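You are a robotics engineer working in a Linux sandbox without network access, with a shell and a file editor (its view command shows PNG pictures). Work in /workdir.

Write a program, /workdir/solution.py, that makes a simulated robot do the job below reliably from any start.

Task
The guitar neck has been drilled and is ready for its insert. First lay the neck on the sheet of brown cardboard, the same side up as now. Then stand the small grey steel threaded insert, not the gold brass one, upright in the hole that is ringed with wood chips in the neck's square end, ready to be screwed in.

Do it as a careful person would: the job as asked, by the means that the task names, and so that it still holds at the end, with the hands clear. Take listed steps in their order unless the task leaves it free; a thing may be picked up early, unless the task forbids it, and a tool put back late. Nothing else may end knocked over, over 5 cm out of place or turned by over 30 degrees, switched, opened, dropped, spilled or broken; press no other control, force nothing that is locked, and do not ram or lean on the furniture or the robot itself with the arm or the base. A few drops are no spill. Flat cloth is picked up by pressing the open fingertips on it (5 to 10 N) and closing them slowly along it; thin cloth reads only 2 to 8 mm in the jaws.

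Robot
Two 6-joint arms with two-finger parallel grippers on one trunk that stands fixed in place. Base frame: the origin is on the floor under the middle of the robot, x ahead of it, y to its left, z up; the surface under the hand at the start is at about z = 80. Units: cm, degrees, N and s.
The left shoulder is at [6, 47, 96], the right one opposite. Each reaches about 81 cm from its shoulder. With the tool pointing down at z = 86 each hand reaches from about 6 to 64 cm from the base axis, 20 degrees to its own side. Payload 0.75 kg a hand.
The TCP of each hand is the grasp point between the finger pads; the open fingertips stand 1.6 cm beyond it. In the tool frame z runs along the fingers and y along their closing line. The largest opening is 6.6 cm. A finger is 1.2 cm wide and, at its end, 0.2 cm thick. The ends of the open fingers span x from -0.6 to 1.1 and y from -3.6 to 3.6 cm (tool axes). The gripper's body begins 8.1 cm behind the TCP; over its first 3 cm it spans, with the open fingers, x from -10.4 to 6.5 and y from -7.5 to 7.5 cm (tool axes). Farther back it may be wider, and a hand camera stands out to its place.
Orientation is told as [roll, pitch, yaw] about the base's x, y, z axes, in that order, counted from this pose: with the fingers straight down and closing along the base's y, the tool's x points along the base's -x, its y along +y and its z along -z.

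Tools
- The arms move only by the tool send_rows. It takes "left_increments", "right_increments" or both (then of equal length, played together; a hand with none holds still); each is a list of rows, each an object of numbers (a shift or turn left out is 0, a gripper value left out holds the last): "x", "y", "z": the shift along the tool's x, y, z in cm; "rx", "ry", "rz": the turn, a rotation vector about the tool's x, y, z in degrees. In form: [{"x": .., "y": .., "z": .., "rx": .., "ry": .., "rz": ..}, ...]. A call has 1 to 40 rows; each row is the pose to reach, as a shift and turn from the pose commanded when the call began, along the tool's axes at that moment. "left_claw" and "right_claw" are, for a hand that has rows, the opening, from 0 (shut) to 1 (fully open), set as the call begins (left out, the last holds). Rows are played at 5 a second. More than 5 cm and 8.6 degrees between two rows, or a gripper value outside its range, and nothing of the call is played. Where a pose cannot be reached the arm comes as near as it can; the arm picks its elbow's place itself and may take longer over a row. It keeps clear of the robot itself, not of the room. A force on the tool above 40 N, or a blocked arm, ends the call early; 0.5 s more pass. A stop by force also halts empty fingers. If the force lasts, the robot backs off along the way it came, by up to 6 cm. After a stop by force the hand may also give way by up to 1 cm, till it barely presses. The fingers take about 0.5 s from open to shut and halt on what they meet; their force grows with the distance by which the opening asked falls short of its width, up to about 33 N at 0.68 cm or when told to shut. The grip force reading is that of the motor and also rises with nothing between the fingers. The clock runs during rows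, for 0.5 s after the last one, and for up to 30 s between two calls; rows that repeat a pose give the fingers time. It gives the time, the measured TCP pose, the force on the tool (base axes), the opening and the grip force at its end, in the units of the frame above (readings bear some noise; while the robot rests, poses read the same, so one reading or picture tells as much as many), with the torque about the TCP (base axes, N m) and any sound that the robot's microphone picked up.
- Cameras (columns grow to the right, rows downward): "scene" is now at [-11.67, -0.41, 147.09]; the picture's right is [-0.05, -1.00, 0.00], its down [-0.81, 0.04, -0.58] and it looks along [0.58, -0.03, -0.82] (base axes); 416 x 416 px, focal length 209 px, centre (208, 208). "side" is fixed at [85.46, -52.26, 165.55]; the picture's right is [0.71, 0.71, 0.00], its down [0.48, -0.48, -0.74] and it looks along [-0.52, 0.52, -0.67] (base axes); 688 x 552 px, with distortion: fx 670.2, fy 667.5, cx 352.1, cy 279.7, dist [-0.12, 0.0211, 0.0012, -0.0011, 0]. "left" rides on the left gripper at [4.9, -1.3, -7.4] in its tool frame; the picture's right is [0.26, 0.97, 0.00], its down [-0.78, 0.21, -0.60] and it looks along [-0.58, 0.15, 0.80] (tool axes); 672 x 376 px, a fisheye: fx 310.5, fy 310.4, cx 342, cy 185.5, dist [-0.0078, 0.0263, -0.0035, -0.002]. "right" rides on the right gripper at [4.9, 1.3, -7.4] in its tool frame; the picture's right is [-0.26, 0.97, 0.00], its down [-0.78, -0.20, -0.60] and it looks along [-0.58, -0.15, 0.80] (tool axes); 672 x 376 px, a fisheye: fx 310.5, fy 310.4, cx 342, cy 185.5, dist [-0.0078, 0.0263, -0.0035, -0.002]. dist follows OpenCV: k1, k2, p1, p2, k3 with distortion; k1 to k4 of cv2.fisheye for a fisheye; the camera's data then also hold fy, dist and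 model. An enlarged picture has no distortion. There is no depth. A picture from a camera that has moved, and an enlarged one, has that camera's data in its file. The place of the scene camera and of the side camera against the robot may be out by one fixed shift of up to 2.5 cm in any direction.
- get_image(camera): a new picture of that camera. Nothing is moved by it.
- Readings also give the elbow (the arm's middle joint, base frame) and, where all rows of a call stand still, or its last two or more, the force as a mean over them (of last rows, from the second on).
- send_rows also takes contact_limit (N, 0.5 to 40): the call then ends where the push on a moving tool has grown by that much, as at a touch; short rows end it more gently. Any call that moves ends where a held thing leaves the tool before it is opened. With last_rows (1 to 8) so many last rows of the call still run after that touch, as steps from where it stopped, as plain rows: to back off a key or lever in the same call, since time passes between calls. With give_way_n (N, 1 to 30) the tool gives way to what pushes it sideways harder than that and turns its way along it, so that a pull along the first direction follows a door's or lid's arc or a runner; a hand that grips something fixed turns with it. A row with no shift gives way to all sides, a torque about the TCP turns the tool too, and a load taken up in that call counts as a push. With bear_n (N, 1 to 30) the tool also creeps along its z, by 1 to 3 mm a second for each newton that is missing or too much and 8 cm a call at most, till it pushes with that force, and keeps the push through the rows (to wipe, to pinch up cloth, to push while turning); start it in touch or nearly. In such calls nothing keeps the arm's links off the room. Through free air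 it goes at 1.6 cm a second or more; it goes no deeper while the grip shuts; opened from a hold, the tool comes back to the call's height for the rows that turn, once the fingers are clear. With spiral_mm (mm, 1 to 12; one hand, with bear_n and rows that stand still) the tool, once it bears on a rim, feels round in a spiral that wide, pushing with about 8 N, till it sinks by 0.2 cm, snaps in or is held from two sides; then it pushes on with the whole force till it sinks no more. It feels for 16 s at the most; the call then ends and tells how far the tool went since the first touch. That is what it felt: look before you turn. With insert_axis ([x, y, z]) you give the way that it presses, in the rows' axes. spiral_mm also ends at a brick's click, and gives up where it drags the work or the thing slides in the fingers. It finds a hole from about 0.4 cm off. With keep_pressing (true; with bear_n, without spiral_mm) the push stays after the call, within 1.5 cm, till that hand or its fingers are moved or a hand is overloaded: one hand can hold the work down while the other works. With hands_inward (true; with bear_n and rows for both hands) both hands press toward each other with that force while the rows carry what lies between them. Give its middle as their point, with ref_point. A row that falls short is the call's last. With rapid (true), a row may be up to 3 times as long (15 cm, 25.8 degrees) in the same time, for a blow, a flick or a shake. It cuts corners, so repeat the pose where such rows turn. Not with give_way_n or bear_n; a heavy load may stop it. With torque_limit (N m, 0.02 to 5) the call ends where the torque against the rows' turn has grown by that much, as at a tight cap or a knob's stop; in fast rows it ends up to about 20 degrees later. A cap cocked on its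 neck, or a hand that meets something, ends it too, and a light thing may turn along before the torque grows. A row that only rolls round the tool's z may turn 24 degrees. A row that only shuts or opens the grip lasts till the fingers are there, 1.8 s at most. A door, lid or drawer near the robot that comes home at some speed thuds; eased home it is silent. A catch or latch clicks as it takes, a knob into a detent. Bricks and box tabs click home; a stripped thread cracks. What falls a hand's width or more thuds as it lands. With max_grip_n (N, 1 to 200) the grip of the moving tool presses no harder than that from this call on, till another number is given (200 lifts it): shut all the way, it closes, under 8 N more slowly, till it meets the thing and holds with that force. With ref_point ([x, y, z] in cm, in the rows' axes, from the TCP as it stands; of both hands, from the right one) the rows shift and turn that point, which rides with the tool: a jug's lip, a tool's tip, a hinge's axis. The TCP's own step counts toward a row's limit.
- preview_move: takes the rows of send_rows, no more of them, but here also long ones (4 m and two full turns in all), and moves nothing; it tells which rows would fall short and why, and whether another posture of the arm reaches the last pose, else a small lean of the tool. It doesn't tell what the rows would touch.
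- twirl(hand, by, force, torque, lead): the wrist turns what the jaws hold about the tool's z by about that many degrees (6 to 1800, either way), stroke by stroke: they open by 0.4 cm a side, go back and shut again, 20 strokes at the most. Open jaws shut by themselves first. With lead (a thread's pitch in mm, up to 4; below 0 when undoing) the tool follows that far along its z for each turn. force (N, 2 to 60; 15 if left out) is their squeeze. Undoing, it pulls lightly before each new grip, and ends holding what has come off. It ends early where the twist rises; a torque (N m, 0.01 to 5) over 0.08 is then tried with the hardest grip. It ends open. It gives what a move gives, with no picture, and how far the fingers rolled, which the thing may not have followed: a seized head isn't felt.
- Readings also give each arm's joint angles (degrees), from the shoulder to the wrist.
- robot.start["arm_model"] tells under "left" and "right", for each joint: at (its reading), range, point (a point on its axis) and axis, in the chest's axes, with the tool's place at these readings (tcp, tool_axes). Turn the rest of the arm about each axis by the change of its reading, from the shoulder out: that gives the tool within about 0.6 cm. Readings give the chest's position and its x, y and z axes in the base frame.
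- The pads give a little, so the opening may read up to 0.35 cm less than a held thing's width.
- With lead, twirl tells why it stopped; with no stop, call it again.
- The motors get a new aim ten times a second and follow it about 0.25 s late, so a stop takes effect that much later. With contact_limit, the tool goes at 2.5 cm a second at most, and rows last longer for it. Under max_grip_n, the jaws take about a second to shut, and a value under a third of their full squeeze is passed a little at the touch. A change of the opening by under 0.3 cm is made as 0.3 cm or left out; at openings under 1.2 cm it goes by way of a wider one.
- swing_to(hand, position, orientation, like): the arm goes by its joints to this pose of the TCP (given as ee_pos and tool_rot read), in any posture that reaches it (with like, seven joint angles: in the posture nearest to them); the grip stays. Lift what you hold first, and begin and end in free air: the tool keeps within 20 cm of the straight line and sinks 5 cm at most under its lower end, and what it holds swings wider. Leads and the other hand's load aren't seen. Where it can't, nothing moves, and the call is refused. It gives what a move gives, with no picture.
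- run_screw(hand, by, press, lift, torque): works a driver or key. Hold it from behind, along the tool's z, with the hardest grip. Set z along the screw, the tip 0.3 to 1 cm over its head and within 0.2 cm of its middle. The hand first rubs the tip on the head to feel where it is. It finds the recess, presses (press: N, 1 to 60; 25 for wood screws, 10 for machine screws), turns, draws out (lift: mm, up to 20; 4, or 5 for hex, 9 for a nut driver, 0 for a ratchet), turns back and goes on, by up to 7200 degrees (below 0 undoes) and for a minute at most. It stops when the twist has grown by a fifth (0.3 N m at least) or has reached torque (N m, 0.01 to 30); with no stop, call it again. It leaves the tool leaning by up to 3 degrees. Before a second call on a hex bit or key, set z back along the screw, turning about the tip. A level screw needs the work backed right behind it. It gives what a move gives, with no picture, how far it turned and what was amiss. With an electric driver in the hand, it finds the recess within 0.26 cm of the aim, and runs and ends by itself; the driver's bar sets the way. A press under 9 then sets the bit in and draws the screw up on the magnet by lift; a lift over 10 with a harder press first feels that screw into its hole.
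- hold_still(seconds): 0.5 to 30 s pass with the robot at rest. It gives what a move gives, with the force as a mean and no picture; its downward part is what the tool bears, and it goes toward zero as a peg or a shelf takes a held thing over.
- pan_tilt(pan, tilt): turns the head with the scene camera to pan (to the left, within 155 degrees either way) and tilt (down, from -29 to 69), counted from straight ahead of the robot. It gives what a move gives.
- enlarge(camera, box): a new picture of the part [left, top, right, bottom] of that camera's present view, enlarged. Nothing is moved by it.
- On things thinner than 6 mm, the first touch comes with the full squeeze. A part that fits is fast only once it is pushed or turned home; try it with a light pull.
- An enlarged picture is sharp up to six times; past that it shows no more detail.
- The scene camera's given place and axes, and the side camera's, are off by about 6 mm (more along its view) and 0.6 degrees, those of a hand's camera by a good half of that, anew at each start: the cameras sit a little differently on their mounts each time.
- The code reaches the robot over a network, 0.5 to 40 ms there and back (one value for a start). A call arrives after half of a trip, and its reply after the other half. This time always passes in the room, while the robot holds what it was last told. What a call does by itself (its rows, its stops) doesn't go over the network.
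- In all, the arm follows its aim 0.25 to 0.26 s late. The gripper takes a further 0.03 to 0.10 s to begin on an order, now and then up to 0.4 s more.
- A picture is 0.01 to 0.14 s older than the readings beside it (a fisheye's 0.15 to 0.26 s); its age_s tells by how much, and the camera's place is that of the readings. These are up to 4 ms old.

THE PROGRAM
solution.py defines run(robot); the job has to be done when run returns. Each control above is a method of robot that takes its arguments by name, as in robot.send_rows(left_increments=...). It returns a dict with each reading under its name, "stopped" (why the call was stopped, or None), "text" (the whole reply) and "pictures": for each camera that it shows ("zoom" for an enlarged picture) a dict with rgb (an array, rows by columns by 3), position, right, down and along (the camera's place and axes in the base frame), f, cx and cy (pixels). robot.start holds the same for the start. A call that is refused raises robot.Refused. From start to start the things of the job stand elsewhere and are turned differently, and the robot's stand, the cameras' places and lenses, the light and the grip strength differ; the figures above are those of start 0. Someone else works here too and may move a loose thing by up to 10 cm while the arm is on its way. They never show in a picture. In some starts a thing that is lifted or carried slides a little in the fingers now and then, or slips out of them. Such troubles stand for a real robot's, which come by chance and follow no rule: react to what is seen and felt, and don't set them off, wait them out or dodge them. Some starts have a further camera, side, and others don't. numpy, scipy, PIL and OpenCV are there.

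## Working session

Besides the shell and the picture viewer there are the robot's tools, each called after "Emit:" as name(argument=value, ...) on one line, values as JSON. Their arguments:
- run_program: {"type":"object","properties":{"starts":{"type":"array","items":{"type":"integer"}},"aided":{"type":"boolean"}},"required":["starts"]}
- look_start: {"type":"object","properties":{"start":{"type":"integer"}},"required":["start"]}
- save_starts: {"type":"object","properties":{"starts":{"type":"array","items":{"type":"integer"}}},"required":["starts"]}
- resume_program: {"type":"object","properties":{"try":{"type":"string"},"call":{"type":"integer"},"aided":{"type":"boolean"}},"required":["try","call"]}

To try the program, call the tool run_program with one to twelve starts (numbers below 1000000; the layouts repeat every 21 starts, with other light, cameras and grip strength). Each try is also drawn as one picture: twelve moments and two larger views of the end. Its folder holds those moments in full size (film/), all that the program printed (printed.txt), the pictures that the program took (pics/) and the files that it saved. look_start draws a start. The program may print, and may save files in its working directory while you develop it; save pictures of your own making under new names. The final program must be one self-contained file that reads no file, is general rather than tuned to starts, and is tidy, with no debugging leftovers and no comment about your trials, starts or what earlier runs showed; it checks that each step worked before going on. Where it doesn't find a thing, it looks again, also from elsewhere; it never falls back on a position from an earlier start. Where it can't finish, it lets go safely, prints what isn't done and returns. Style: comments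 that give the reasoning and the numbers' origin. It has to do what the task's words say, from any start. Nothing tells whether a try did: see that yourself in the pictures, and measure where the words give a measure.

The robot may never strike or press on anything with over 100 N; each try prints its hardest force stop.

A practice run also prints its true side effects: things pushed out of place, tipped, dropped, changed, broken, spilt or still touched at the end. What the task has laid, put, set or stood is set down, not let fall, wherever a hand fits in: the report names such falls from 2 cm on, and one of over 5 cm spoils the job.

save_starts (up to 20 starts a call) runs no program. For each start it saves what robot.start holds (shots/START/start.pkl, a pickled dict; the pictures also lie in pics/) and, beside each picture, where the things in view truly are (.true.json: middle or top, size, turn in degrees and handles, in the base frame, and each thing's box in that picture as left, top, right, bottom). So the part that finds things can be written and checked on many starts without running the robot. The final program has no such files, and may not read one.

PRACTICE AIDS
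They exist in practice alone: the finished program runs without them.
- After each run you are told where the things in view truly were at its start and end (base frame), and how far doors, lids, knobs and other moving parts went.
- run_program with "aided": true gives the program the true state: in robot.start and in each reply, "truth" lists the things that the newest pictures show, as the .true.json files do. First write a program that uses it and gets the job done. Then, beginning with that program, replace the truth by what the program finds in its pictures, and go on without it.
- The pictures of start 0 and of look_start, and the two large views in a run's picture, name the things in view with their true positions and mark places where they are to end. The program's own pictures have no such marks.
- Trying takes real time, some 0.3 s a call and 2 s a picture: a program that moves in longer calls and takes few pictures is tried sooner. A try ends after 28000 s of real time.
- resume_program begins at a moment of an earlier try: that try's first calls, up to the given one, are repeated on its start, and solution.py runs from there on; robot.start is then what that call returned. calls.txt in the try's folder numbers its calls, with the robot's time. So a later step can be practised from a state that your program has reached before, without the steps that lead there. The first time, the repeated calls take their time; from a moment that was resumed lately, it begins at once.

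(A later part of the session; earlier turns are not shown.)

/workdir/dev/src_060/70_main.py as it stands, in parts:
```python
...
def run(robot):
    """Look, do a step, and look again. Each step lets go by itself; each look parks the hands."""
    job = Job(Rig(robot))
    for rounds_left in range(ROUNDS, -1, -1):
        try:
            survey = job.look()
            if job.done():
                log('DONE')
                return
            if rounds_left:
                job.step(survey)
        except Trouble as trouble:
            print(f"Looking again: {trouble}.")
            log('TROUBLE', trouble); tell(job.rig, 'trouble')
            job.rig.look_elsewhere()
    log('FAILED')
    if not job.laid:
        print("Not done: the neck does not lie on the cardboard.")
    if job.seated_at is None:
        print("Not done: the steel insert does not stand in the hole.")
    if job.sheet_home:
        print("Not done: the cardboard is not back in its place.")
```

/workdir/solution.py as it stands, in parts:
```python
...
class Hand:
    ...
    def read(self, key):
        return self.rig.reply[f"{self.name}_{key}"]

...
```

```bash
cd /workdir; sed -n '501,712p' solution.py
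```

```text
            if mask.sum() * self.step ** 2 < 40:    # cm2; less would match almost anywhere
                return view, 0.0
            slope = np.stack(np.gradient((image + self.map) / 2, self.step, axis=(0, 1)), -1)[mask]
            a, b = image[mask], self.map[mask]
            score = (a * b).sum() / np.sqrt((a * a).sum() * (b * b).sum())
            # A ray's end that sinks by dz also slides along the ground by dz * (x, y) / z.
            arm = (self.points[mask] - view.pos)[:, None]
            sink = -(slope * arm[..., :2]).sum(-1, keepdims=True) / arm[..., 2:]
            by_shift = np.concatenate([slope, sink], -1)
            by_turn = np.radians(np.cross(arm, by_shift))
            jacobian = np.concatenate([by_shift, by_turn], -1).reshape(-1, 6)
            miss = (a - b).ravel()
            weighted = jacobian.T / (1 + miss ** 2)
            # Noise in the slopes makes the plain step too short, hence the 1.6.
            change = 1.6 * np.linalg.solve(weighted @ jacobian + np.eye(6), weighted @ miss)
            view = view.moved(view.pos, change[:3], turn(change[3:]))
            if np.abs(change).max() < 0.1 * self.step:
                break
        return view, score


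def match_to_map(survey, view, pivot, tilts, margin):
    """Where a camera truly is on the map, and the correlation there.

    It tries turns about the pivot and shifts within the margin, then refines the best.
    """
    coarse = Patch(survey, view, 0.35, margin + 2)
    pad, guesses = int(margin / coarse.step), []
    for tilt in itertools.product(tilts, repeat=3):
        tried = view.moved(pivot, 0, turn(tilt))
        image, mask = grain(*coarse.seen_by(tried))
        fit = cv2.matchTemplate(coarse.map, image[pad:-pad, pad:-pad], cv2.TM_CCORR)
        shift = at_height((np.array(peak(fit)) - pad) * coarse.step, 0.0)
        guesses.append((fit.max() / np.sqrt(mask.sum() + 1), tried.moved(pivot, shift, np.eye(3))))
    guesses.sort(key=lambda guess: -guess[0])
    results = [coarse.refine(guess, 12) for _, guess in guesses[:6]]
    view, score = max(results, key=lambda result: result[1])
    for step in (0.18, 0.09):
        if score > 0.2:                             # below that it is chance
            view, score = Patch(survey, view, step, 1).refine(view, 10)
    return view, score


# ---------------------------------------------------------------- outlines in a hand's picture

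def slopes(image, sigma):
    """As complex numbers. A blurred step's slope is its height over 2.5 sigma; that is undone."""
    rows, cols = np.gradient(blur(image, sigma), axis=(0, 1))
    return (cols + 1j * rows) * (2.5 * sigma)


class Edges:
    """Rates how well outlines in space lie on the dark-to-light steps of a picture."""

    def __init__(self, view, field):
        self.view, self.field = view, np.dstack([field.real, field.imag])

    def rate(self, outlines):
        """From -1 to 1, for lines that run anticlockwise round something dark."""
        uv = self.view.project(outlines)
        middle = ((uv[..., 1:, :] + uv[..., :-1, :]) / 2).astype(np.float32)
        flat = middle.reshape(-1, *middle.shape[-2:])
        field = cv2.remap(self.field, flat, None, cv2.INTER_LINEAR).reshape(middle.shape)
        return self.match(field @ [1, 1j], unit(np.diff(uv, axis=-2)) @ [1j, -1]).mean(-1)

    @staticmethod
    def match(slope, outward):
        return np.tanh((slope / outward).real)


class Borders(Edges):
    """Likewise for steps either way and in any colour, faint ones counting as much as strong."""

    def __init__(self, view, sigma):
        # Opposite slopes have the same square. Steps under 0.05 are the camera's grain.
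        square = (slopes(np.log(view.rgb + np.float32(8)), sigma) ** 2).mean(-1)
        strongest = cv2.dilate(np.abs(square), disc(round(2 * sigma)))
        super().__init__(view, square / (strongest + 0.05 ** 2))

    @staticmethod
    def match(slope, outward):
        return (slope / outward ** 2).real


def divided(corners, pieces):
    """A line through corners with so many pieces to each side."""
    at = np.linspace(0, len(corners) - 1, (len(corners) - 1) * pieces + 1)
    return np.stack([np.interp(at, range(len(corners)), c) for c in np.transpose(corners)], -1)


def ring(radius, sides):
    angles = np.linspace(0, 2 * np.pi, sides + 1)
    return radius * np.stack([np.cos(angles), np.sin(angles), 0 * angles], -1)


def climb(rate, start, scales):
    """The nearest best fit, and its rating."""
    simplex = np.vstack([np.zeros(len(start)), np.eye(len(start))])
    fit = minimize(lambda x: -rate(start + x * scales), simplex[0], method="Nelder-Mead",
                   options={"initial_simplex": simplex, "xatol": 0.02, "fatol": 1e-4})
    return start + fit.x * scales, -fit.fun


def sight_axes(view, point):
    """Across, across, and along the line of sight to a point, as rows."""
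    along = unit(point - view.pos)
    across = unit(np.cross(view.axes[:, 1], along))
    return np.array([across, np.cross(along, across), along])


def likely_shifts(rate, sight, reach):
    """The few shifts across the line of sight that rate best."""
    shifts = grid((-reach, -reach), (reach, reach), 0.025) @ sight[:2]
    ratings = np.array([rate(row[:, None]) for row in shifts], np.float32)
    return [shifts[index] for index in peaks(ratings, 9, -1)[:4]]


def find_socket(view, guess, reach, axis):
    """The insert's round top face with its hexagon: centre, axis, and how well they fit.

    Their known size gives the distance, and their foreshortening gives the tilt. The hexagon's
    darkness only helps to find it: a lit wall inside would make it seem smaller and farther.
    """
    sight, tipped = sight_axes(view, guess), tipping(axis)
    # A slanting view squeezes the face, and needs finer edges.
    scale = view.pixels_per_cm(guess) * max(-sight[2] @ axis, 0.2) ** 0.5
    dark = Edges(view, slopes(brightness(view.rgb), 0.035 * scale) / 0.3)
    rough, middling, fine = (Borders(view, max(width * scale, 1.2)) for width in (0.025, 0.015, 0))
    face = np.array([divided(ring(SOCKET_FLATS / np.sqrt(3), 6), 10), ring(FACE_RADIUS, 60)])
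    # Till its spin is known, the hexagon is a circle of its mean radius.
    inner, outer = (guess + ring(r, 18) @ tipped.T for r in (0.53 * SOCKET_FLATS, FACE_RADIUS))

    def rate_roughly(socket, rim):
        return dark.rate(socket) + (rough.rate(socket) + rough.rate(rim)) / 2

    # A fit x is the shift along the three sight axes, the hexagon's spin, and two tilts.
    def axes(x):
        return tipped @ turn([x[4], x[5], 0]) @ turn(x[3] * UP)

    def outlines(x):
        return guess + x[:3] @ sight + face @ axes(x).T

    stages = (lambda x: rate_roughly(*outlines(x)), lambda x: middling.rate(outlines(x)).mean(),
              lambda x: fine.rate(outlines(x)).mean())
    fits = []
    for shift in likely_shifts(lambda by: rate_roughly(inner + by, outer + by), sight, reach):
        x = max((np.r_[sight @ shift, spin, 0, 0] for spin in range(0, 60, 6)), key=stages[0])
        for halvings, rate in enumerate(stages):
            x, rating = climb(rate, x, np.array([0.02, 0.02, 0.4, 4, 3, 3]) / 2 ** halvings)
        centre, normal = guess + x[:3] @ sight, axes(x) @ UP
        edge_on = unit(view.pos - centre) @ normal < 0.15       # that would fit any straight line
        sound = abs(x[2]) < 1.5 + reach and norm(x[4:]) < 25 and not edge_on
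        fits.append((centre, normal, rating * sound))
    return max(fits, key=lambda fit: fit[2])


def fit_rim(view, middle):
    """The middle of the hole's mouth near a place, and what part of its rim shows between chips.

    The rim's known size gives its distance; the less of it shows, the more the given height
    counts, which is good to about 0.25.
    """
    spokes, radii = ring(1, 120)[1:, None], HOLE_RADIUS + np.arange(-0.2, 0.2, 0.002)[:, None]
    # In red against blue, wood reads about 0.5 and chips 0.9 more; warm light raises both.
    chips = view.sample(middle + spokes * (radii + HOLE_RADIUS))[0]
    too_red, height = max(0.75, np.median(ratio(chips, 0, 2)) - 0.5), middle[2]

    def misses(x, pixels):
        return norm(view.on_level(pixels, x[2]) - x) - HOLE_RADIUS

    def residuals(x, pixels, width):
        return np.r_[misses(x, pixels) / width, (x[2] - height) / 0.25]

    for width in (0.04, 0.015, 0.008):
        points = middle + spokes * radii
        rgb = cv2.GaussianBlur(view.sample(points)[0], (25, 1), 4)
        light, red = brightness(rgb), ratio(rgb, 0, 2)
        rise = np.gradient(rgb[..., 2], axis=1) * (np.abs(radii[:, 0] - HOLE_RADIUS) < 3 * width)
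        spoke, at = np.arange(len(spokes)), rise.argmax(1).clip(20, len(radii) - 21)
        inner, outer = (spoke, at - 20), (spoke, at + 20)
        # On the true rim bare wood meets the shaded wall, or the dark depth of the hole.
        contrast = light[outer] - light[inner]
        clean = (red[outer] < too_red) & (contrast > np.where(red[inner] < too_red, 0.3, 1.2))
        if clean.sum() < 12:
            return middle, 0
        pixels = view.project(points[spoke, at][clean])
        middle = least_squares(residuals, middle, loss="cauchy", args=(pixels, width)).x
    return middle, np.sum(np.abs(misses(middle, pixels)) < 0.015) / len(spokes)


def find_hole(view, guess, reach, insert):
    """The best rim near a guess, other than the round outlines of the insert at these points."""
    # Only bare wood is bright in blue, not chips.
    blue = np.log(view.rgb[..., 2] + np.float32(25))
    edges = Edges(view, slopes(blue, 0.03 * view.pixels_per_cm(guess)) / 0.4)
    circle = guess + ring(HOLE_RADIUS, 36)
    shifts = likely_shifts(lambda by: edges.rate(circle + by), sight_axes(view, guess), reach)
    rims = [fit_rim(view, view.relevel(guess + shift, guess[2])) for shift in shifts]
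    # A rim that comes out much nearer or farther than the neck's top is of another size.
    sound = [(middle, shown) for middle, shown in rims if abs(middle[2] - guess[2]) < 0.6
             and norm(np.cross(insert - view.pos, unit(middle - view.pos))).min() > INSERT_RADIUS]
    return max(sound, key=lambda rim: rim[1], default=(guess, 0))


# ---------------------------------------------------------------- the arms

# The fingers, in tool axes, from the gripper's data and from the hand cameras' view of them.
TIP = np.array([0.4, 0.0, 1.7])         # the middle of the fingertips' end
TIP_OUTLINE = np.array([[-0.32, 0, 0.7], [-0.1, 0, 1.7], [0.92, 0, 1.7], [0.95, 0.11, 1.7],
                        [1.29, 0.81, 0]])       # one fingertip, with y counted from its pad
FULL_OPENING = 6.6
# From the arm model: the wrist lies 20 behind the TCP, and at most 60.6 from the shoulder.
```

```bash
cd /workdir; python3 - <<'E'
p='src/70_main.py'
s=open(p).read()
s=s.replace('''        except Trouble as trouble:
''','''        except (Trouble, ValueError) as trouble:    # the latter where a fit has nothing to go on
''')
open(p,'w').write(s)
E
python3 dev/final.py; python3 dev/lint.py solution.py | head -2; cp solution.py dev/final_062.py; cp -r src dev/src_062; sed -n '/^# -* the job/,$p' solution.py; grep -n -A22 "^def search_by_hand" solution.py
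```

```text
1740 lines; 0 over 100
unused ['_', 'run'] attrs set()
undefined set()
# ---------------------------------------------------------------- the job

ROUNDS = 18                             # an untroubled job takes two or three


class Job:
    """What is done so far, as the latest look shows it."""

    def __init__(self, rig):
        self.rig = rig
        self.laid = False               # whether the neck lies on the sheet
        self.seated_at = None           # where on the neck the hand saw the insert stand
        self.steel = self.brass = None  # where the inserts were last seen
        self.tried_at = None            # where the head last sent a hand for the steel one
        self.sheet_home = None          # where the sheet belongs, while it is drawn nearer

    def done(self):
        return self.laid and self.seated_at is not None and self.sheet_home is None

    def look(self):
        survey = self.rig.survey()
        self.laid = survey.neck_on_sheet()
        if self.sheet_home and norm(survey.sheet.origin - self.sheet_home.origin) < 2:
            self.sheet_home = None
        if survey.brass is None:
            survey.brass = self.brass
        self.brass = survey.brass
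        if survey.steel is not None:
            self.steel = survey.steel
            # The hand has seen it seated; the head, good to about 1, must find it nowhere else.
            if self.seated_at is not None:
                if norm(survey.neck.local(survey.steel) - self.seated_at) > 1.2:
                    self.seated_at = None
        return survey

    def step(self, survey):
        """Do the first thing that isn't done yet."""
        for hand in self.rig.hands:
            if hand.mount is None:
                calibrate(hand, survey)
        if not self.laid:
            survey.steel = self.steel   # a neck that hides it must still be laid clear of it
            lay_neck(self.rig, survey)
        elif self.seated_at is None:
            self.fetch_insert(survey)
        else:
            slide_sheet(self.rig, survey, self.sheet_home)

    def fetch_insert(self, survey):
        # If the head shows it just where a hand has been for it in vain, the head may be wrong.
        tried_at, self.tried_at = self.tried_at, survey.steel
        if survey.steel is None or tried_at is not None and norm(survey.steel - tried_at) < 1:
            self.tried_at = None
            survey.steel = search_by_hand(self.rig, survey)
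        cost, *route = plan_insert(self.rig, survey)
        sheet, home = survey.sheet, self.sheet_home or survey.sheet
        far_half = inside_sheet(sheet, survey.steel) > 0 and survey.steel[0] > sheet.origin[0]
        # The soft arms draw the sheet by about 5.5 of the 8; the bench has room for that twice.
        if cost > 10 and far_half and norm(sheet.origin - home.origin) < 9:
            self.sheet_home = home
            slide_sheet(self.rig, survey, Frame(sheet.origin - [8, 0], sheet.yaw))
        elif cost > 40:                 # the arm would be all but straight
            raise Trouble("no hand can reach the steel insert")
        else:
            self.seated_at = move_insert(self.rig, survey, *route)


def run(robot):
    """Look, do a step, and look again. Each step lets go by itself; each look parks the hands."""
    job = Job(Rig(robot))
    for rounds_left in range(ROUNDS, -1, -1):
        try:
            survey = job.look()
            if job.done():
                return
            if rounds_left:
                job.step(survey)
        except (Trouble, ValueError) as trouble:    # the latter where a fit has nothing to go on
            print(f"Looking again: {trouble}.")
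            job.rig.look_elsewhere()
    if not job.laid:
        print("Not done: the neck does not lie on the cardboard.")
    if job.seated_at is None:
        print("Not done: the steel insert does not stand in the hole.")
    if job.sheet_home:
        print("Not done: the cardboard is not back in its place.")
1588:def search_by_hand(rig, survey):
1589-    """Seek the steel insert from above: where the head shows it, behind the neck, then wider."""
1590-    line = survey.neck.world([[along, 0] for along in range(53)])
1591-    looks = [] if survey.steel is None else [(rig.nearest_hand(survey.steel), survey.steel)]
1592-    for behind, hand in itertools.product((3, -7, 13), rig.hands):
1593-        spot = line[np.argmin(np.abs(line[:, 1] - survey.sheet.origin[1] - 15 * hand.side))]
1594-        looks.append((hand, at_height(spot + [behind, 0], SHEET_Z)))
1595-    for hand, spot in looks:
1596-        pose = lookout(hand, spot)
1597-        if pose is None:
1598-            continue
1599-        hand.grip(FULL_OPENING)
1600-        hand.move(*pose, step=4)
1601-        close = Survey([hand.locate(survey)])
1602-        close.sheet, close.neck = survey.sheet, survey.neck
1603-        for foot in close.find_inserts()[0]:
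1604-            if norm(foot - spot) < 22:              # farther off, the socket is too small to fit
1605-                with contextlib.suppress(Trouble):
1606-                    see_insert(hand, foot, UP, 1.2)
1607-                    return foot
1608-        hand.park()
1609-    raise Trouble("the steel insert is not to be seen")
1610-
```

Emit:
run_program(starts=[296])

```text
start 296: the program ran to its end; ended at 194 s after 133 calls; force stops 0; side effects: none; picture: runs/062_start296/film.png
truly, at the start (base frame, cm): guitar neck middle [23.9, 39.6, 81.3], turned 89.0 degrees; cardboard sheet middle [55.6, 5.2, 80.2], turned 92.0 degrees; steel threaded insert middle [46.9, -4.1, 81.0], turned 92.0 degrees; neck heel hole top [23.7, 13.3, 80.9], turned 89.0 degrees; brass threaded insert middle [46.6, 5.9, 81.0], turned 92.0 degrees; black neck bolt middle [35.0, 65.0, 83.6], turned -90.0 degrees; mahogany trial block middle [35.0, 65.0, 81.4], turned -90.0 degrees; long hex key middle [48.3, 70.0, 81.0], turned -90.0 degrees
truly, at the end (base frame, cm): guitar neck middle [53.9, 10.0, 81.7], turned 86.0 degrees; cardboard sheet middle [55.6, 5.2, 80.2], turned 92.0 degrees; steel threaded insert middle [52.1, -16.3, 83.7], turned 81.0 degrees; neck heel hole top [52.1, -16.3, 81.3], turned 86.0 degrees; black neck bolt middle [35.0, 65.0, 83.6], turned -90.0 degrees; mahogany trial block middle [35.0, 65.0, 81.4], turned -90.0 degrees; plywood board middle [62.6, -55.1, 97.8], turned -90.0 degrees; grip mat middle [63.5, -56.5, 97.2], its own corners [[50.2, -36.0, 97.2], [50.2, -76.1, 97.2], [71.0, -77.4, 97.2], [80.0, -36.0, 97.2]], 100% lying open; drill chuck middle [65.0, -55.0, 118.1], turned to 0.0 degrees (shut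 0.0, open 360.0); long hex key middle [48.3, 70.0, 81.0], turned -90.0 degrees; drill press table middle [64.5, -55.6, 95.4], slid to 0.0 (shut 0.0, open 4.0); quill lock lever middle [63.9, -47.5, 128.0], turned to 70.0 degrees (shut 0.0, open 70.0); drill quill middle [65.0, -55.0, 128.9], slid to 0.0 (shut 0.0, open 6.0); vise jaw middle [20.8, 83.0, 85.8], slid to 8.0 (shut 0.0, open 9.0)
truly, parts that move: vise jaw slides from 0 (shut) to 90 (open) mm: 80 at the start, 80 to 80 on the way, 80 at the end; drill press switch turns from -25 (shut) to 25 (open) degrees: -25 at the start, -25 to -25 on the way, -25 at the end; drill chuck turns from 0 (shut) to 360 (open) degrees: 0 at the start, 0 to 0 on the way, 0 at the end; drill press table slides from 0 (shut) to 40 (open) mm: 0 at the start, 0 to 0 on the way, 0 at the end; quill lock lever turns from 0 (shut) to 70 (open) degrees: 70 at the start, 70 to 70 on the way, 70 at the end; drill quill slides from 0 (shut) to 60 (open) mm: 0 at the start, 0 to 0 on the way, 0 at the end; vise handle turns from 0 (shut) to 8100 (open) degrees: 7200 at the start, 7200 to 7200 on the way, 7200 at the end; left bench drawer slides from 0 (shut) to 340 (open) mm: 0 at the start, 0 to 0 on the way, 0 at the end
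Looking again: a move was cut short: stopped in row 7 (left hand): the held thing left the tool; the commanded pose is now the measured one.
```

Emit:
run_program(starts=[297,298,299,300,301,302,303,304,305,306])

```text
start 297: the program ran to its end; ended at 140 s after 97 calls; force stops 0; side effects: none; picture: runs/063_start297/film.png
truly, at the start (base frame, cm): guitar neck middle [31.5, -18.4, 81.3], turned -90.0 degrees; cardboard sheet middle [55.5, 5.5, 80.2], turned 90.0 degrees; steel threaded insert middle [46.5, -3.5, 81.0], turned 90.0 degrees; neck heel hole top [31.5, 8.0, 80.9], turned -90.0 degrees; brass threaded insert middle [46.5, 6.5, 81.0], turned 90.0 degrees; right bench drawer middle [42.2, -13.0, 67.8], slid to 0.0 (shut 0.0, open 34.0)
truly, at the end (base frame, cm): guitar neck middle [52.0, 1.6, 81.7], turned -95.0 degrees; cardboard sheet middle [55.5, 5.5, 80.2], turned 90.0 degrees; steel threaded insert middle [54.3, 27.9, 83.7], turned 116.0 degrees; neck heel hole top [54.3, 27.9, 81.3], turned -95.0 degrees; mahogany trial block middle [35.0, 65.0, 81.4], turned -90.0 degrees; plywood board middle [62.6, -55.1, 97.8], turned -90.0 degrees; drill press switch middle [56.7, -54.3, 133.2], turned to -25.0 degrees (shut -25.0, open 25.0); grip mat middle [63.5, -56.5, 97.2], its own corners [[50.2, -36.0, 97.2], [50.2, -76.1, 97.2], [71.0, -77.3, 97.2], [80.0, -36.0, 97.2]], 100% lying open; drill chuck middle [65.0, -55.0, 118.1], turned to 0.0 degrees (shut 0.0, open 360.0); long hex key middle [48.3, 70.0, 81.0], turned -90.0 degrees; drill press table middle [64.5, -55.6, 95.4], slid to 0.0 (shut 0.0, open 4.0); quill lock lever middle [63.9, -47.4, 128.0], turned to 70.0 degrees (shut 0.0, open 70.0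); vise jaw middle [20.8, 83.0, 85.8], slid to 8.0 (shut 0.0, open 9.0); drill quill middle [65.0, -55.0, 128.9], slid to 0.0 (shut 0.0, open 6.0)
truly, parts that move: right bench drawer slides from 0 (shut) to 340 (open) mm: 0 at the start, 0 to 0 on the way, 0 at the end; vise jaw slides from 0 (shut) to 90 (open) mm: 80 at the start, 80 to 80 on the way, 80 at the end; left bench drawer slides from 0 (shut) to 340 (open) mm: 0 at the start, 0 to 0 on the way, 0 at the end; drill press switch turns from -25 (shut) to 25 (open) degrees: -25 at the start, -25 to -25 on the way, -25 at the end; drill chuck turns from 0 (shut) to 360 (open) degrees: 0 at the start, 0 to 0 on the way, 0 at the end; drill press table slides from 0 (shut) to 40 (open) mm: 0 at the start, 0 to 0 on the way, 0 at the end; quill lock lever turns from 0 (shut) to 70 (open) degrees: 70 at the start, 70 to 70 on the way, 70 at the end; drill quill slides from 0 (shut) to 60 (open) mm: 0 at the start, 0 to 0 on the way, 0 at the end

start 298: the program ran to its end; ended at 204 s after 153 calls; force stops 0; side effects: none; picture: runs/063_start298/film.png
truly, at the start (base frame, cm): guitar neck middle [31.5, -8.4, 81.3], turned -90.0 degrees; cardboard sheet middle [56.1, 4.9, 80.2], turned -89.0 degrees; steel threaded insert middle [64.9, 14.1, 81.0], turned -89.0 degrees; neck heel hole top [31.5, 18.0, 80.9], turned -90.0 degrees; brass threaded insert middle [65.1, 4.1, 81.0], turned -89.0 degrees; left bench drawer middle [42.2, 55.0, 67.8], slid to 0.0 (shut 0.0, open 34.0)
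truly, at the end (base frame, cm): guitar neck middle [47.6, 1.4, 81.7], turned -88.0 degrees; cardboard sheet middle [56.1, 4.9, 80.2], turned -89.0 degrees; steel threaded insert middle [46.8, 27.7, 83.7], turned -102.0 degrees; neck heel hole top [46.8, 27.7, 81.3], turned -88.0 degrees; plywood board middle [62.6, -45.1, 97.8], turned -90.0 degrees; black neck bolt middle [35.0, 75.0, 83.6], turned -90.0 degrees; drill press switch middle [56.7, -44.3, 133.2], turned to -25.0 degrees (shut -25.0, open 25.0); grip mat middle [63.5, -46.5, 97.2], its own corners [[50.2, -26.0, 97.2], [50.2, -66.1, 97.2], [71.0, -67.4, 97.2], [80.0, -26.0, 97.2]], 100% lying open; drill chuck middle [65.0, -45.0, 118.1], turned to 0.0 degrees (shut 0.0, open 360.0); mahogany trial block middle [35.0, 75.0, 81.4], turned -90.0 degrees; drill press table middle [64.5, -45.6, 95.4], slid to 0.0 (shut 0.0, open 4.0); quill lock lever middle [63.9, -37.5, 128.0], turned to 70.0 degrees (shut 0.0, open 70.0); drill quill middle [65.0, -45.0, 128.9], slid to 0.0 (shut 0.0, open 6.0); left bench drawer middle [42.2, 55.0, 67.8], slid to 0.0 (shut 0.0, open 34.0)
truly, parts that move: left bench drawer slides from 0 (shut) to 340 (open) mm: 0 at the start, 0 to 0 on the way, 0 at the end; drill press switch turns from -25 (shut) to 25 (open) degrees: -25 at the start, -25 to -25 on the way, -25 at the end; drill chuck turns from 0 (shut) to 360 (open) degrees: 0 at the start, 0 to 0 on the way, 0 at the end; drill press table slides from 0 (shut) to 40 (open) mm: 0 at the start, 0 to 0 on the way, 0 at the end; quill lock lever turns from 0 (shut) to 70 (open) degrees: 70 at the start, 70 to 70 on the way, 70 at the end; drill quill slides from 0 (shut) to 60 (open) mm: 0 at the start, 0 to 0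 on the way, 0 at the end
Looking again: the steel insert is not where it was expected.

start 299: the program ran to its end; ended at 172 s after 124 calls; force stops 0; side effects: none; picture: runs/063_start299/film.png
truly, at the start (base frame, cm): guitar neck middle [31.5, 32.0, 81.3], turned 89.0 degrees; cardboard sheet middle [62.3, 5.9, 80.2], turned 96.0 degrees; steel threaded insert middle [54.3, -4.0, 81.0], turned 96.0 degrees; neck heel hole top [31.0, 5.7, 80.9], turned 89.0 degrees; brass threaded insert middle [53.2, 6.0, 81.0], turned 96.0 degrees; right bench drawer middle [47.2, -13.0, 67.8], slid to 0.0 (shut 0.0, open 34.0); left bench drawer middle [47.2, 45.0, 67.8], slid to 0.0 (shut 0.0, open 34.0); black neck bolt middle [40.0, 65.0, 83.6], turned -90.0 degrees
truly, at the end (base frame, cm): guitar neck middle [59.8, 9.2, 81.7], turned 88.0 degrees; cardboard sheet middle [62.3, 5.9, 80.2], turned 96.0 degrees; steel threaded insert middle [58.8, -17.1, 83.7], turned 109.0 degrees; neck heel hole top [58.7, -17.1, 81.3], turned 88.0 degrees; black neck bolt middle [40.0, 65.0, 83.6], turned -90.0 degrees; mahogany trial block middle [40.0, 65.0, 81.4], turned -90.0 degrees; long hex key middle [53.3, 70.0, 81.0], turned -90.0 degrees; drill press switch middle [61.7, -54.3, 133.2], turned to -25.0 degrees (shut -25.0, open 25.0); vise jaw middle [25.8, 83.0, 85.8], slid to 8.0 (shut 0.0, open 9.0); plywood board middle [67.6, -55.1, 97.8], turned -90.0 degrees; grip mat middle [68.5, -56.5, 97.2], its own corners [[55.2, -36.0, 97.2], [55.2, -76.1, 97.2], [76.0, -77.3, 97.2], [85.0, -36.0, 97.2]], 100% lying open; drill chuck middle [70.0, -55.0, 118.1], turned to 0.0 degrees (shut 0.0, open 360.0); vise handle middle [17.1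, 83.0, 84.0], turned to 7200.0 degrees (shut 0.0, open 8100.0)
truly, parts that move: right bench drawer slides from 0 (shut) to 340 (open) mm: 0 at the start, 0 to 0 on the way, 0 at the end; left bench drawer slides from 0 (shut) to 340 (open) mm: 0 at the start, 0 to 0 on the way, 0 at the end; vise jaw slides from 0 (shut) to 90 (open) mm: 80 at the start, 80 to 80 on the way, 80 at the end; vise handle turns from 0 (shut) to 8100 (open) degrees: 7200 at the start, 7200 to 7200 on the way, 7200 at the end; drill chuck turns from 0 (shut) to 360 (open) degrees: 0 at the start, 0 to 0 on the way, 0 at the end; drill press switch turns from -25 (shut) to 25 (open) degrees: -25 at the start, -25 to -25 on the way, -25 at the end; drill press table slides from 0 (shut) to 40 (open) mm: 0 at the start, 0 to 0 on the way, 0 at the end; quill lock lever turns from 0 (shut) to 70 (open) degrees: 70 at the start, 70 to 70 on the way, 70 at the end
Looking again: the steel insert is not where it was expected.

start 300: the program ran to its end; ended at 197 s after 138 calls; force stops 0; side effects: none; picture: runs/063_start300/film.png
truly, at the start (base frame, cm): guitar neck middle [31.3, -27.1, 81.3], turned -84.0 degrees; cardboard sheet middle [59.8, 6.2, 80.2], turned 94.0 degrees; steel threaded insert middle [51.5, -3.5, 81.0], turned 94.0 degrees; neck heel hole top [28.7, -0.9, 80.9], turned -84.0 degrees; brass threaded insert middle [50.8, 6.5, 81.0], turned 94.0 degrees; right bench drawer middle [42.2, -13.0, 67.8], slid to 0.0 (shut 0.0, open 34.0)
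truly, at the end (base frame, cm): guitar neck middle [58.2, 4.1, 81.7], turned -93.0 degrees; cardboard sheet middle [59.8, 6.2, 80.2], turned 94.0 degrees; steel threaded insert middle [59.7, 30.4, 83.7], turned 126.0 degrees; neck heel hole top [59.7, 30.4, 81.3], turned -93.0 degrees; mahogany trial block middle [35.0, 65.0, 81.4], turned -90.0 degrees; plywood board middle [62.6, -55.1, 97.8], turned -90.0 degrees; drill press switch middle [56.6, -54.3, 133.2], turned to -25.0 degrees (shut -25.0, open 25.0); long hex key middle [48.3, 70.0, 81.0], turned -90.0 degrees; grip mat middle [63.5, -56.5, 97.2], its own corners [[50.2, -36.0, 97.2], [50.2, -76.1, 97.2], [71.0, -77.4, 97.2], [80.0, -36.0, 97.2]], 100% lying open; drill chuck middle [65.0, -55.0, 118.1], turned to 0.0 degrees (shut 0.0, open 360.0); drill press table middle [64.5, -55.6, 95.4], slid to 0.0 (shut 0.0, open 4.0); quill lock lever middle [63.9, -47.5, 128.0], turned to 70.0 degrees (shut 0.0, open 70.0); vise jaw middle [20.8, 83.0, 85.8], slid to 8.0 (shut 0.0, open 9.0); drill quill middle [65.0, -55.0, 128.9], slid to 0.0 (shut 0.0, open 6.0)
truly, parts that move: right bench drawer slides from 0 (shut) to 340 (open) mm: 0 at the start, 0 to 0 on the way, 0 at the end; vise jaw slides from 0 (shut) to 90 (open) mm: 80 at the start, 80 to 80 on the way, 80 at the end; left bench drawer slides from 0 (shut) to 340 (open) mm: 0 at the start, 0 to 0 on the way, 0 at the end; drill press switch turns from -25 (shut) to 25 (open) degrees: -25 at the start, -25 to -25 on the way, -25 at the end; drill chuck turns from 0 (shut) to 360 (open) degrees: 0 at the start, 0 to 0 on the way, 0 at the end; drill press table slides from 0 (shut) to 40 (open) mm: 0 at the start, 0 to 0 on the way, 0 at the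 end; quill lock lever turns from 0 (shut) to 70 (open) degrees: 70 at the start, 70 to 70 on the way, 70 at the end; drill quill slides from 0 (shut) to 60 (open) mm: 0 at the start, 0 to 0 on the way, 0 at the end

start 301: the program ran to its end; ended at 164 s after 117 calls; force stops 0; side effects: none; picture: runs/063_start301/film.png
truly, at the start (base frame, cm): guitar neck middle [28.5, -12.5, 81.3], turned -91.0 degrees; cardboard sheet middle [55.9, 11.5, 80.2], turned -86.0 degrees; steel threaded insert middle [64.3, 21.1, 81.0], turned -86.0 degrees; neck heel hole top [28.8, 13.9, 80.9], turned -91.0 degrees; brass threaded insert middle [64.9, 11.1, 81.0], turned -86.0 degrees
truly, at the end (base frame, cm): guitar neck middle [43.6, 5.8, 81.7], turned -87.0 degrees; cardboard sheet middle [55.9, 11.5, 80.2], turned -86.0 degrees; steel threaded insert middle [42.0, 32.1, 83.7], turned -72.0 degrees; neck heel hole top [42.1, 32.1, 81.3], turned -87.0 degrees; black neck bolt middle [35.0, 70.0, 83.6], turned -90.0 degrees; mahogany trial block middle [35.0, 70.0, 81.4], turned -90.0 degrees; plywood board middle [62.6, -50.1, 97.8], turned -90.0 degrees; grip mat middle [63.5, -51.5, 97.2], its own corners [[50.2, -31.0, 97.2], [50.2, -71.1, 97.2], [71.0, -72.4, 97.2], [80.0, -31.0, 97.2]], 100% lying open; drill chuck middle [65.0, -50.0, 118.1], turned to 0.0 degrees (shut 0.0, open 360.0); drill press table middle [64.5, -50.6, 95.4], slid to 0.0 (shut 0.0, open 4.0); quill lock lever middle [63.9, -42.5, 128.0], turned to 70.0 degrees (shut 0.0, open 70.0); long hex key middle [48.3, 75.0, 81.0], turned -90.0 degrees; drill quill middle [65.0, -50.0, 128.9], slid to 0.0 (shut 0.0, open 6.0); left bench drawer middle [42.2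, 50.0, 67.8], slid to 0.0 (shut 0.0, open 34.0)
truly, parts that move: drill press switch turns from -25 (shut) to 25 (open) degrees: -25 at the start, -25 to -25 on the way, -25 at the end; drill chuck turns from 0 (shut) to 360 (open) degrees: 0 at the start, 0 to 0 on the way, 0 at the end; drill press table slides from 0 (shut) to 40 (open) mm: 0 at the start, 0 to 0 on the way, 0 at the end; quill lock lever turns from 0 (shut) to 70 (open) degrees: 70 at the start, 70 to 70 on the way, 70 at the end; drill quill slides from 0 (shut) to 60 (open) mm: 0 at the start, 0 to 0 on the way, 0 at the end; left bench drawer slides from 0 (shut) to 340 (open) mm: 0 at the start, 0 to 0 on the way, 0 at the end
Looking again: the steel insert is not where it was expected.

start 302: the program ran to its end; ended at 269 s after 191 calls; force stops 0; side effects: none; picture: runs/063_start302/film.png
truly, at the start (base frame, cm): guitar neck middle [30.6, -7.5, 81.3], turned -91.0 degrees; cardboard sheet middle [54.0, 8.0, 80.2], turned -90.0 degrees; steel threaded insert middle [63.0, 17.0, 81.0], turned -90.0 degrees; neck heel hole top [31.2, 18.8, 80.9], turned -91.0 degrees; brass threaded insert middle [63.0, 7.0, 81.0], turned -90.0 degrees
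truly, at the end (base frame, cm): guitar neck middle [46.0, 3.9, 81.7], turned -89.0 degrees; cardboard sheet middle [54.0, 8.0, 80.2], turned -90.0 degrees; steel threaded insert middle [45.6, 30.2, 83.7], turned -78.0 degrees; neck heel hole top [45.6, 30.2, 81.3], turned -89.0 degrees; mahogany trial block middle [35.0, 65.0, 81.4], turned -90.0 degrees; plywood board middle [62.6, -55.1, 97.8], turned -90.0 degrees; drill press switch middle [56.7, -54.3, 133.2], turned to -25.0 degrees (shut -25.0, open 25.0); long hex key middle [48.3, 70.0, 81.0], turned -90.0 degrees; grip mat middle [63.5, -56.5, 97.2], its own corners [[50.2, -36.0, 97.2], [50.2, -76.1, 97.2], [71.0, -77.3, 97.2], [80.0, -36.0, 97.2]], 100% lying open; drill chuck middle [65.0, -55.0, 118.1], turned to 0.0 degrees (shut 0.0, open 360.0); drill press table middle [64.5, -55.6, 95.4], slid to 0.0 (shut 0.0, open 4.0); quill lock lever middle [63.9, -47.4, 128.0], turned to 70.0 degrees (shut 0.0, open 70.0); vise jaw middle [20.8, 83.0, 85.8], slid to 8.0 (shut 0.0, open 9.0); drill quill middle [65.0, -55.0, 128.9], slid to 0.0 (shut 0.0, open 6.0)
truly, parts that move: vise jaw slides from 0 (shut) to 90 (open) mm: 80 at the start, 80 to 80 on the way, 80 at the end; drill press switch turns from -25 (shut) to 25 (open) degrees: -25 at the start, -25 to -25 on the way, -25 at the end; drill chuck turns from 0 (shut) to 360 (open) degrees: 0 at the start, 0 to 0 on the way, 0 at the end; drill press table slides from 0 (shut) to 40 (open) mm: 0 at the start, 0 to 0 on the way, 0 at the end; quill lock lever turns from 0 (shut) to 70 (open) degrees: 70 at the start, 70 to 70 on the way, 70 at the end; drill quill slides from 0 (shut) to 60 (open) mm: 0 at the start, 0 to 0 on the way, 0 at the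 end; third tuner post turns from -720 (shut) to 720 (open) degrees: -0 at the start, -0 to -0 on the way, -0 at the end
Looking again: a move was cut short: stopped in row 9 (left hand): the held thing left the tool; the commanded pose is now the measured one.
Looking again: a move was cut short: stopped in row 5 (left hand): the held thing left the tool; the commanded pose is now the measured one.
Looking again: the steel insert is not where it was expected.

start 303: the program ran to its end; ended at 303 s after 206 calls; force stops 0; side effects: none; picture: runs/063_start303/film.png
truly, at the start (base frame, cm): guitar neck middle [26.6, -19.5, 81.3], turned -97.0 degrees; cardboard sheet middle [54.0, 8.0, 80.2], turned -90.0 degrees; steel threaded insert middle [63.0, 17.0, 81.0], turned -90.0 degrees; neck heel hole top [29.9, 6.6, 80.9], turned -97.0 degrees; brass threaded insert middle [63.0, 7.0, 81.0], turned -90.0 degrees
truly, at the end (base frame, cm): guitar neck middle [44.9, 5.5, 81.7], turned -90.0 degrees; cardboard sheet middle [54.0, 8.0, 80.2], turned -90.0 degrees; steel threaded insert middle [44.9, 31.9, 83.7], turned -90.0 degrees; neck heel hole top [44.9, 31.9, 81.3], turned -90.0 degrees; black neck bolt middle [35.0, 65.0, 83.6], turned -90.0 degrees; mahogany trial block middle [35.0, 65.0, 81.4], turned -90.0 degrees; plywood board middle [62.6, -55.1, 97.8], turned -90.0 degrees; drill press switch middle [56.6, -54.3, 133.2], turned to -25.0 degrees (shut -25.0, open 25.0); long hex key middle [48.3, 70.0, 81.0], turned -90.0 degrees; grip mat middle [63.5, -56.5, 97.2], its own corners [[50.2, -36.0, 97.2], [50.2, -76.1, 97.2], [71.0, -77.4, 97.2], [80.0, -36.0, 97.2]], 100% lying open; drill chuck middle [65.0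, -55.0, 118.1], turned to 0.0 degrees (shut 0.0, open 360.0); drill press table middle [64.5, -55.6, 95.4], slid to 0.0 (shut 0.0, open 4.0); quill lock lever middle [63.9, -47.5, 128.0], turned to 70.0 degrees (shut 0.0, open 70.0); vise jaw middle [20.8, 83.0, 85.8], slid to 8.0 (shut 0.0, open 9.0); drill quill middle [65.0, -55.0, 128.9], slid to 0.0 (shut 0.0, open 6.0)
truly, parts that move: vise jaw slides from 0 (shut) to 90 (open) mm: 80 at the start, 80 to 80 on the way, 80 at the end; drill press switch turns from -25 (shut) to 25 (open) degrees: -25 at the start, -25 to -25 on the way, -25 at the end; drill chuck turns from 0 (shut) to 360 (open) degrees: 0 at the start, 0 to 0 on the way, 0 at the end; drill press table slides from 0 (shut) to 40 (open) mm: 0 at the start, 0 to 0 on the way, 0 at the end; quill lock lever turns from 0 (shut) to 70 (open) degrees: 70 at the start, 70 to 70 on the way, 70 at the end; drill quill slides from 0 (shut) to 60 (open) mm: 0 at the start, 0 to 0 on the way, 0 at the end
Looking again: a move was cut short: stopped in row 6 (right hand): the held thing left the tool; the commanded pose is now the measured one.
Looking again: a move was cut short: stopped in row 6 (right hand): the held thing left the tool; the commanded pose is now the measured one.
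Looking again: a move was cut short: stopped in row 7 (right hand): the held thing left the tool; the commanded pose is now the measured one.

start 304: the program ran to its end; ended at 187 s after 139 calls; force stops 0; side effects: none; picture: runs/063_start304/film.png
truly, at the start (base frame, cm): guitar neck middle [31.5, -23.4, 81.3], turned -90.0 degrees; cardboard sheet middle [58.3, 0.8, 80.2], turned -96.0 degrees; steel threaded insert middle [68.2, 8.8, 81.0], turned -96.0 degrees; neck heel hole top [31.5, 3.0, 80.9], turned -90.0 degrees; brass threaded insert middle [67.2, -1.1, 81.0], turned -96.0 degrees
truly, at the end (base frame, cm): guitar neck middle [50.3, 1.0, 81.7], turned -95.0 degrees; cardboard sheet middle [58.3, 0.8, 80.2], turned -96.0 degrees; steel threaded insert middle [52.8, 27.2, 83.7], turned -121.0 degrees; neck heel hole top [52.7, 27.2, 81.3], turned -95.0 degrees; mahogany trial block middle [35.0, 60.0, 81.4], turned -90.0 degrees; long hex key middle [48.3, 65.0, 81.0], turned -90.0 degrees; vise jaw middle [20.8, 78.0, 85.8], slid to 8.0 (shut 0.0, open 9.0); plywood board middle [62.6, -60.1, 97.8], turned -90.0 degrees; drill press switch middle [56.6, -59.3, 133.2], turned to -25.0 degrees (shut -25.0, open 25.0); grip mat middle [63.5, -61.5, 97.2], its own corners [[50.2, -41.0, 97.2], [50.2, -81.1, 97.2], [71.0, -82.4, 97.2], [80.0, -41.0, 97.2]], 100% lying open; drill chuck middle [65.0, -60.0, 118.1], turned to 0.0 degrees (shut 0.0, open 360.0); quill lock lever middle [63.9, -52.5, 128.0], turned to 70.0 degrees (shut 0.0, open 70.0); vise handle middle [12.1, 78.0, 84.0], turned to 7200.0 degrees (shut 0.0, open 8100.0); drill press table middle [64.5, -60.6, 95.4], slid to 0.0 (shut 0.0, open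 4.0); drill quill middle [65.0, -60.0, 128.9], slid to 0.0 (shut 0.0, open 6.0)
truly, parts that move: vise jaw slides from 0 (shut) to 90 (open) mm: 80 at the start, 80 to 80 on the way, 80 at the end; drill press switch turns from -25 (shut) to 25 (open) degrees: -25 at the start, -25 to -25 on the way, -25 at the end; drill chuck turns from 0 (shut) to 360 (open) degrees: 0 at the start, 0 to 0 on the way, 0 at the end; quill lock lever turns from 0 (shut) to 70 (open) degrees: 70 at the start, 70 to 70 on the way, 70 at the end; drill press table slides from 0 (shut) to 40 (open) mm: 0 at the start, 0 to 0 on the way, 0 at the end; drill quill slides from 0 (shut) to 60 (open) mm: 0 at the start, 0 to 0 on the way, 0 at the end; vise handle turns from 0 (shut) to 8100 (open) degrees: 7200 at the start, 7200 to 7200 on the way, 7200 at the end

start 305: the program ran to its end; ended at 455 s after 326 calls; force stops 2, the hardest at 54 N; side effects: none; picture: runs/063_start305/film.png
truly, at the start (base frame, cm): guitar neck middle [24.1, -24.3, 81.3], turned -87.0 degrees; cardboard sheet middle [57.0, -4.4, 80.2], turned -93.0 degrees; steel threaded insert middle [66.4, 4.1, 81.0], turned -93.0 degrees; neck heel hole top [22.6, 2.0, 80.9], turned -87.0 degrees; brass threaded insert middle [65.9, -5.8, 81.0], turned -93.0 degrees; plywood board middle [62.6, -60.1, 97.8], turned -90.0 degrees; grip mat middle [63.5, -61.5, 97.2], its own corners [[50.2, -41.0, 97.2], [50.2, -81.1, 97.2], [71.0, -82.3, 97.2], [80.0, -41.0, 97.2]], 100% lying open; drill press table middle [64.5, -60.6, 95.4], slid to 0.0 (shut 0.0, open 4.0); quill lock lever middle [63.9, -52.4, 128.0], turned to 70.0 degrees (shut 0.0, open 70.0); drill chuck middle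 [65.0, -60.0, 118.1], turned to 0.0 degrees (shut 0.0, open 360.0)
truly, at the end (base frame, cm): guitar neck middle [47.6, -3.5, 81.7], turned -93.0 degrees; cardboard sheet middle [56.2, -4.3, 80.2], turned -92.0 degrees; steel threaded insert middle [48.8, 22.8, 83.7], turned -104.0 degrees; neck heel hole top [48.8, 22.8, 81.3], turned -93.0 degrees; mahogany trial block middle [35.0, 60.0, 81.4], turned -90.0 degrees; long hex key middle [48.3, 65.0, 81.0], turned -90.0 degrees; vise jaw middle [20.8, 78.0, 85.8], slid to 8.0 (shut 0.0, open 9.0); plywood board middle [62.6, -60.1, 97.8], turned -90.0 degrees; drill chuck middle [65.0, -60.0, 118.1], turned to 0.0 degrees (shut 0.0, open 360.0); grip mat middle [63.5, -61.5, 97.2], its own corners [[50.2, -41.0, 97.2], [50.2, -81.1, 97.2], [71.0, -82.3, 97.2], [80.0, -41.0, 97.2]], 100% lying open; quill lock lever middle [63.9, -52.4, 128.0], turned to 70.0 degrees (shut 0.0, open 70.0); drill press table middle [64.5, -60.6, 95.4], slid to 0.0 (shut 0.0, open 4.0); drill quill middle [65.0, -60.0, 128.9], slid to 0.0 (shut 0.0, open 6.0)
truly, parts that move: drill press table slides from 0 (shut) to 40 (open) mm: 0 at the start, 0 to 0 on the way, 0 at the end; quill lock lever turns from 0 (shut) to 70 (open) degrees: 70 at the start, 70 to 70 on the way, 70 at the end; drill chuck turns from 0 (shut) to 360 (open) degrees: 0 at the start, 0 to 0 on the way, 0 at the end; vise jaw slides from 0 (shut) to 90 (open) mm: 80 at the start, 80 to 80 on the way, 80 at the end; drill press switch turns from -25 (shut) to 25 (open) degrees: -25 at the start, -25 to -25 on the way, -25 at the end; drill quill slides from 0 (shut) to 60 (open) mm: 0 at the start, 0 to 0 on the way, 0 at the end; right bench drawer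 slides from 0 (shut) to 340 (open) mm: 0 at the start, 0 to 0 on the way, 0 at the end; vise handle turns from 0 (shut) to 8100 (open) degrees: 7200 at the start, 7200 to 7200 on the way, 7200 at the end
Looking again: a move was cut short: stopped in row 6 (right hand): the held thing left the tool; the commanded pose is now the measured one.
Looking again: a move was cut short: stopped in row 10 (right hand): the held thing left the tool; the commanded pose is now the measured one.
Looking again: a move was cut short: stopped in row 7 (right hand): the held thing left the tool; the commanded pose is now the measured one.
Looking again: a move was cut short: stopped in row 8 (left hand): the force on the tool passed its limit at 54 N (the readings are from after the stop); the commanded pose is now the measured one.
Looking again: a move was cut short: stopped in row 8 (left hand): the held thing left the tool; the commanded pose is now the measured one.
Looking again: a move was cut short: stopped in row 8 (left hand): the force on the tool passed its limit at 46 N (the readings are from after the stop); the commanded pose is now the measured one.

start 306: the program ran to its end; ended at 163 s after 117 calls; force stops 0; side effects: none; picture: runs/063_start306/film.png
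truly, at the start (base frame, cm): guitar neck middle [31.5, -18.4, 81.3], turned -90.0 degrees; cardboard sheet middle [55.2, 8.4, 80.2], turned 88.0 degrees; steel threaded insert middle [45.9, -0.3, 81.0], turned 88.0 degrees; neck heel hole top [31.5, 8.0, 80.9], turned -90.0 degrees; brass threaded insert middle [46.2, 9.7, 81.0], turned 88.0 degrees
truly, at the end (base frame, cm): guitar neck middle [52.0, 3.0, 81.7], turned -98.0 degrees; cardboard sheet middle [55.2, 8.4, 80.2], turned 88.0 degrees; steel threaded insert middle [55.5, 29.2, 83.7], turned 117.0 degrees; neck heel hole top [55.5, 29.2, 81.3], turned -98.0 degrees; black neck bolt middle [35.0, 65.0, 83.6], turned -90.0 degrees; mahogany trial block middle [35.0, 65.0, 81.4], turned -90.0 degrees; plywood board middle [62.6, -55.1, 97.8], turned -90.0 degrees; grip mat middle [63.5, -56.5, 97.2], its own corners [[50.2, -36.0, 97.2], [50.2, -76.1, 97.2], [71.0, -77.4, 97.2], [80.0, -36.0, 97.2]], 100% lying open; drill chuck middle [65.0, -55.0, 118.1], turned to 0.0 degrees (shut 0.0, open 360.0); long hex key middle [48.3, 70.0, 81.0], turned -90.0 degrees; drill press table middle [64.5, -55.6, 95.4], slid to 0.0 (shut 0.0, open 4.0); quill lock lever middle [63.9, -47.5, 128.0], turned to 70.0 degrees (shut 0.0, open 70.0); drill quill middle [65.0, -55.0, 128.9], slid to 0.0 (shut 0.0, open 6.0); vise jaw middle [20.8, 83.0, 85.8], slid to 8.0 (shut 0.0, open 9.0)
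truly, parts that move: drill press switch turns from -25 (shut) to 25 (open) degrees: -25 at the start, -25 to -25 on the way, -25 at the end; drill chuck turns from 0 (shut) to 360 (open) degrees: 0 at the start, 0 to 0 on the way, 0 at the end; drill press table slides from 0 (shut) to 40 (open) mm: 0 at the start, 0 to 0 on the way, 0 at the end; quill lock lever turns from 0 (shut) to 70 (open) degrees: 70 at the start, 70 to 70 on the way, 70 at the end; drill quill slides from 0 (shut) to 60 (open) mm: 0 at the start, 0 to 0 on the way, 0 at the end; vise jaw slides from 0 (shut) to 90 (open) mm: 80 at the start, 80 to 80 on the way, 80 at the end
Looking again: the steel insert is not where it was expected.
```

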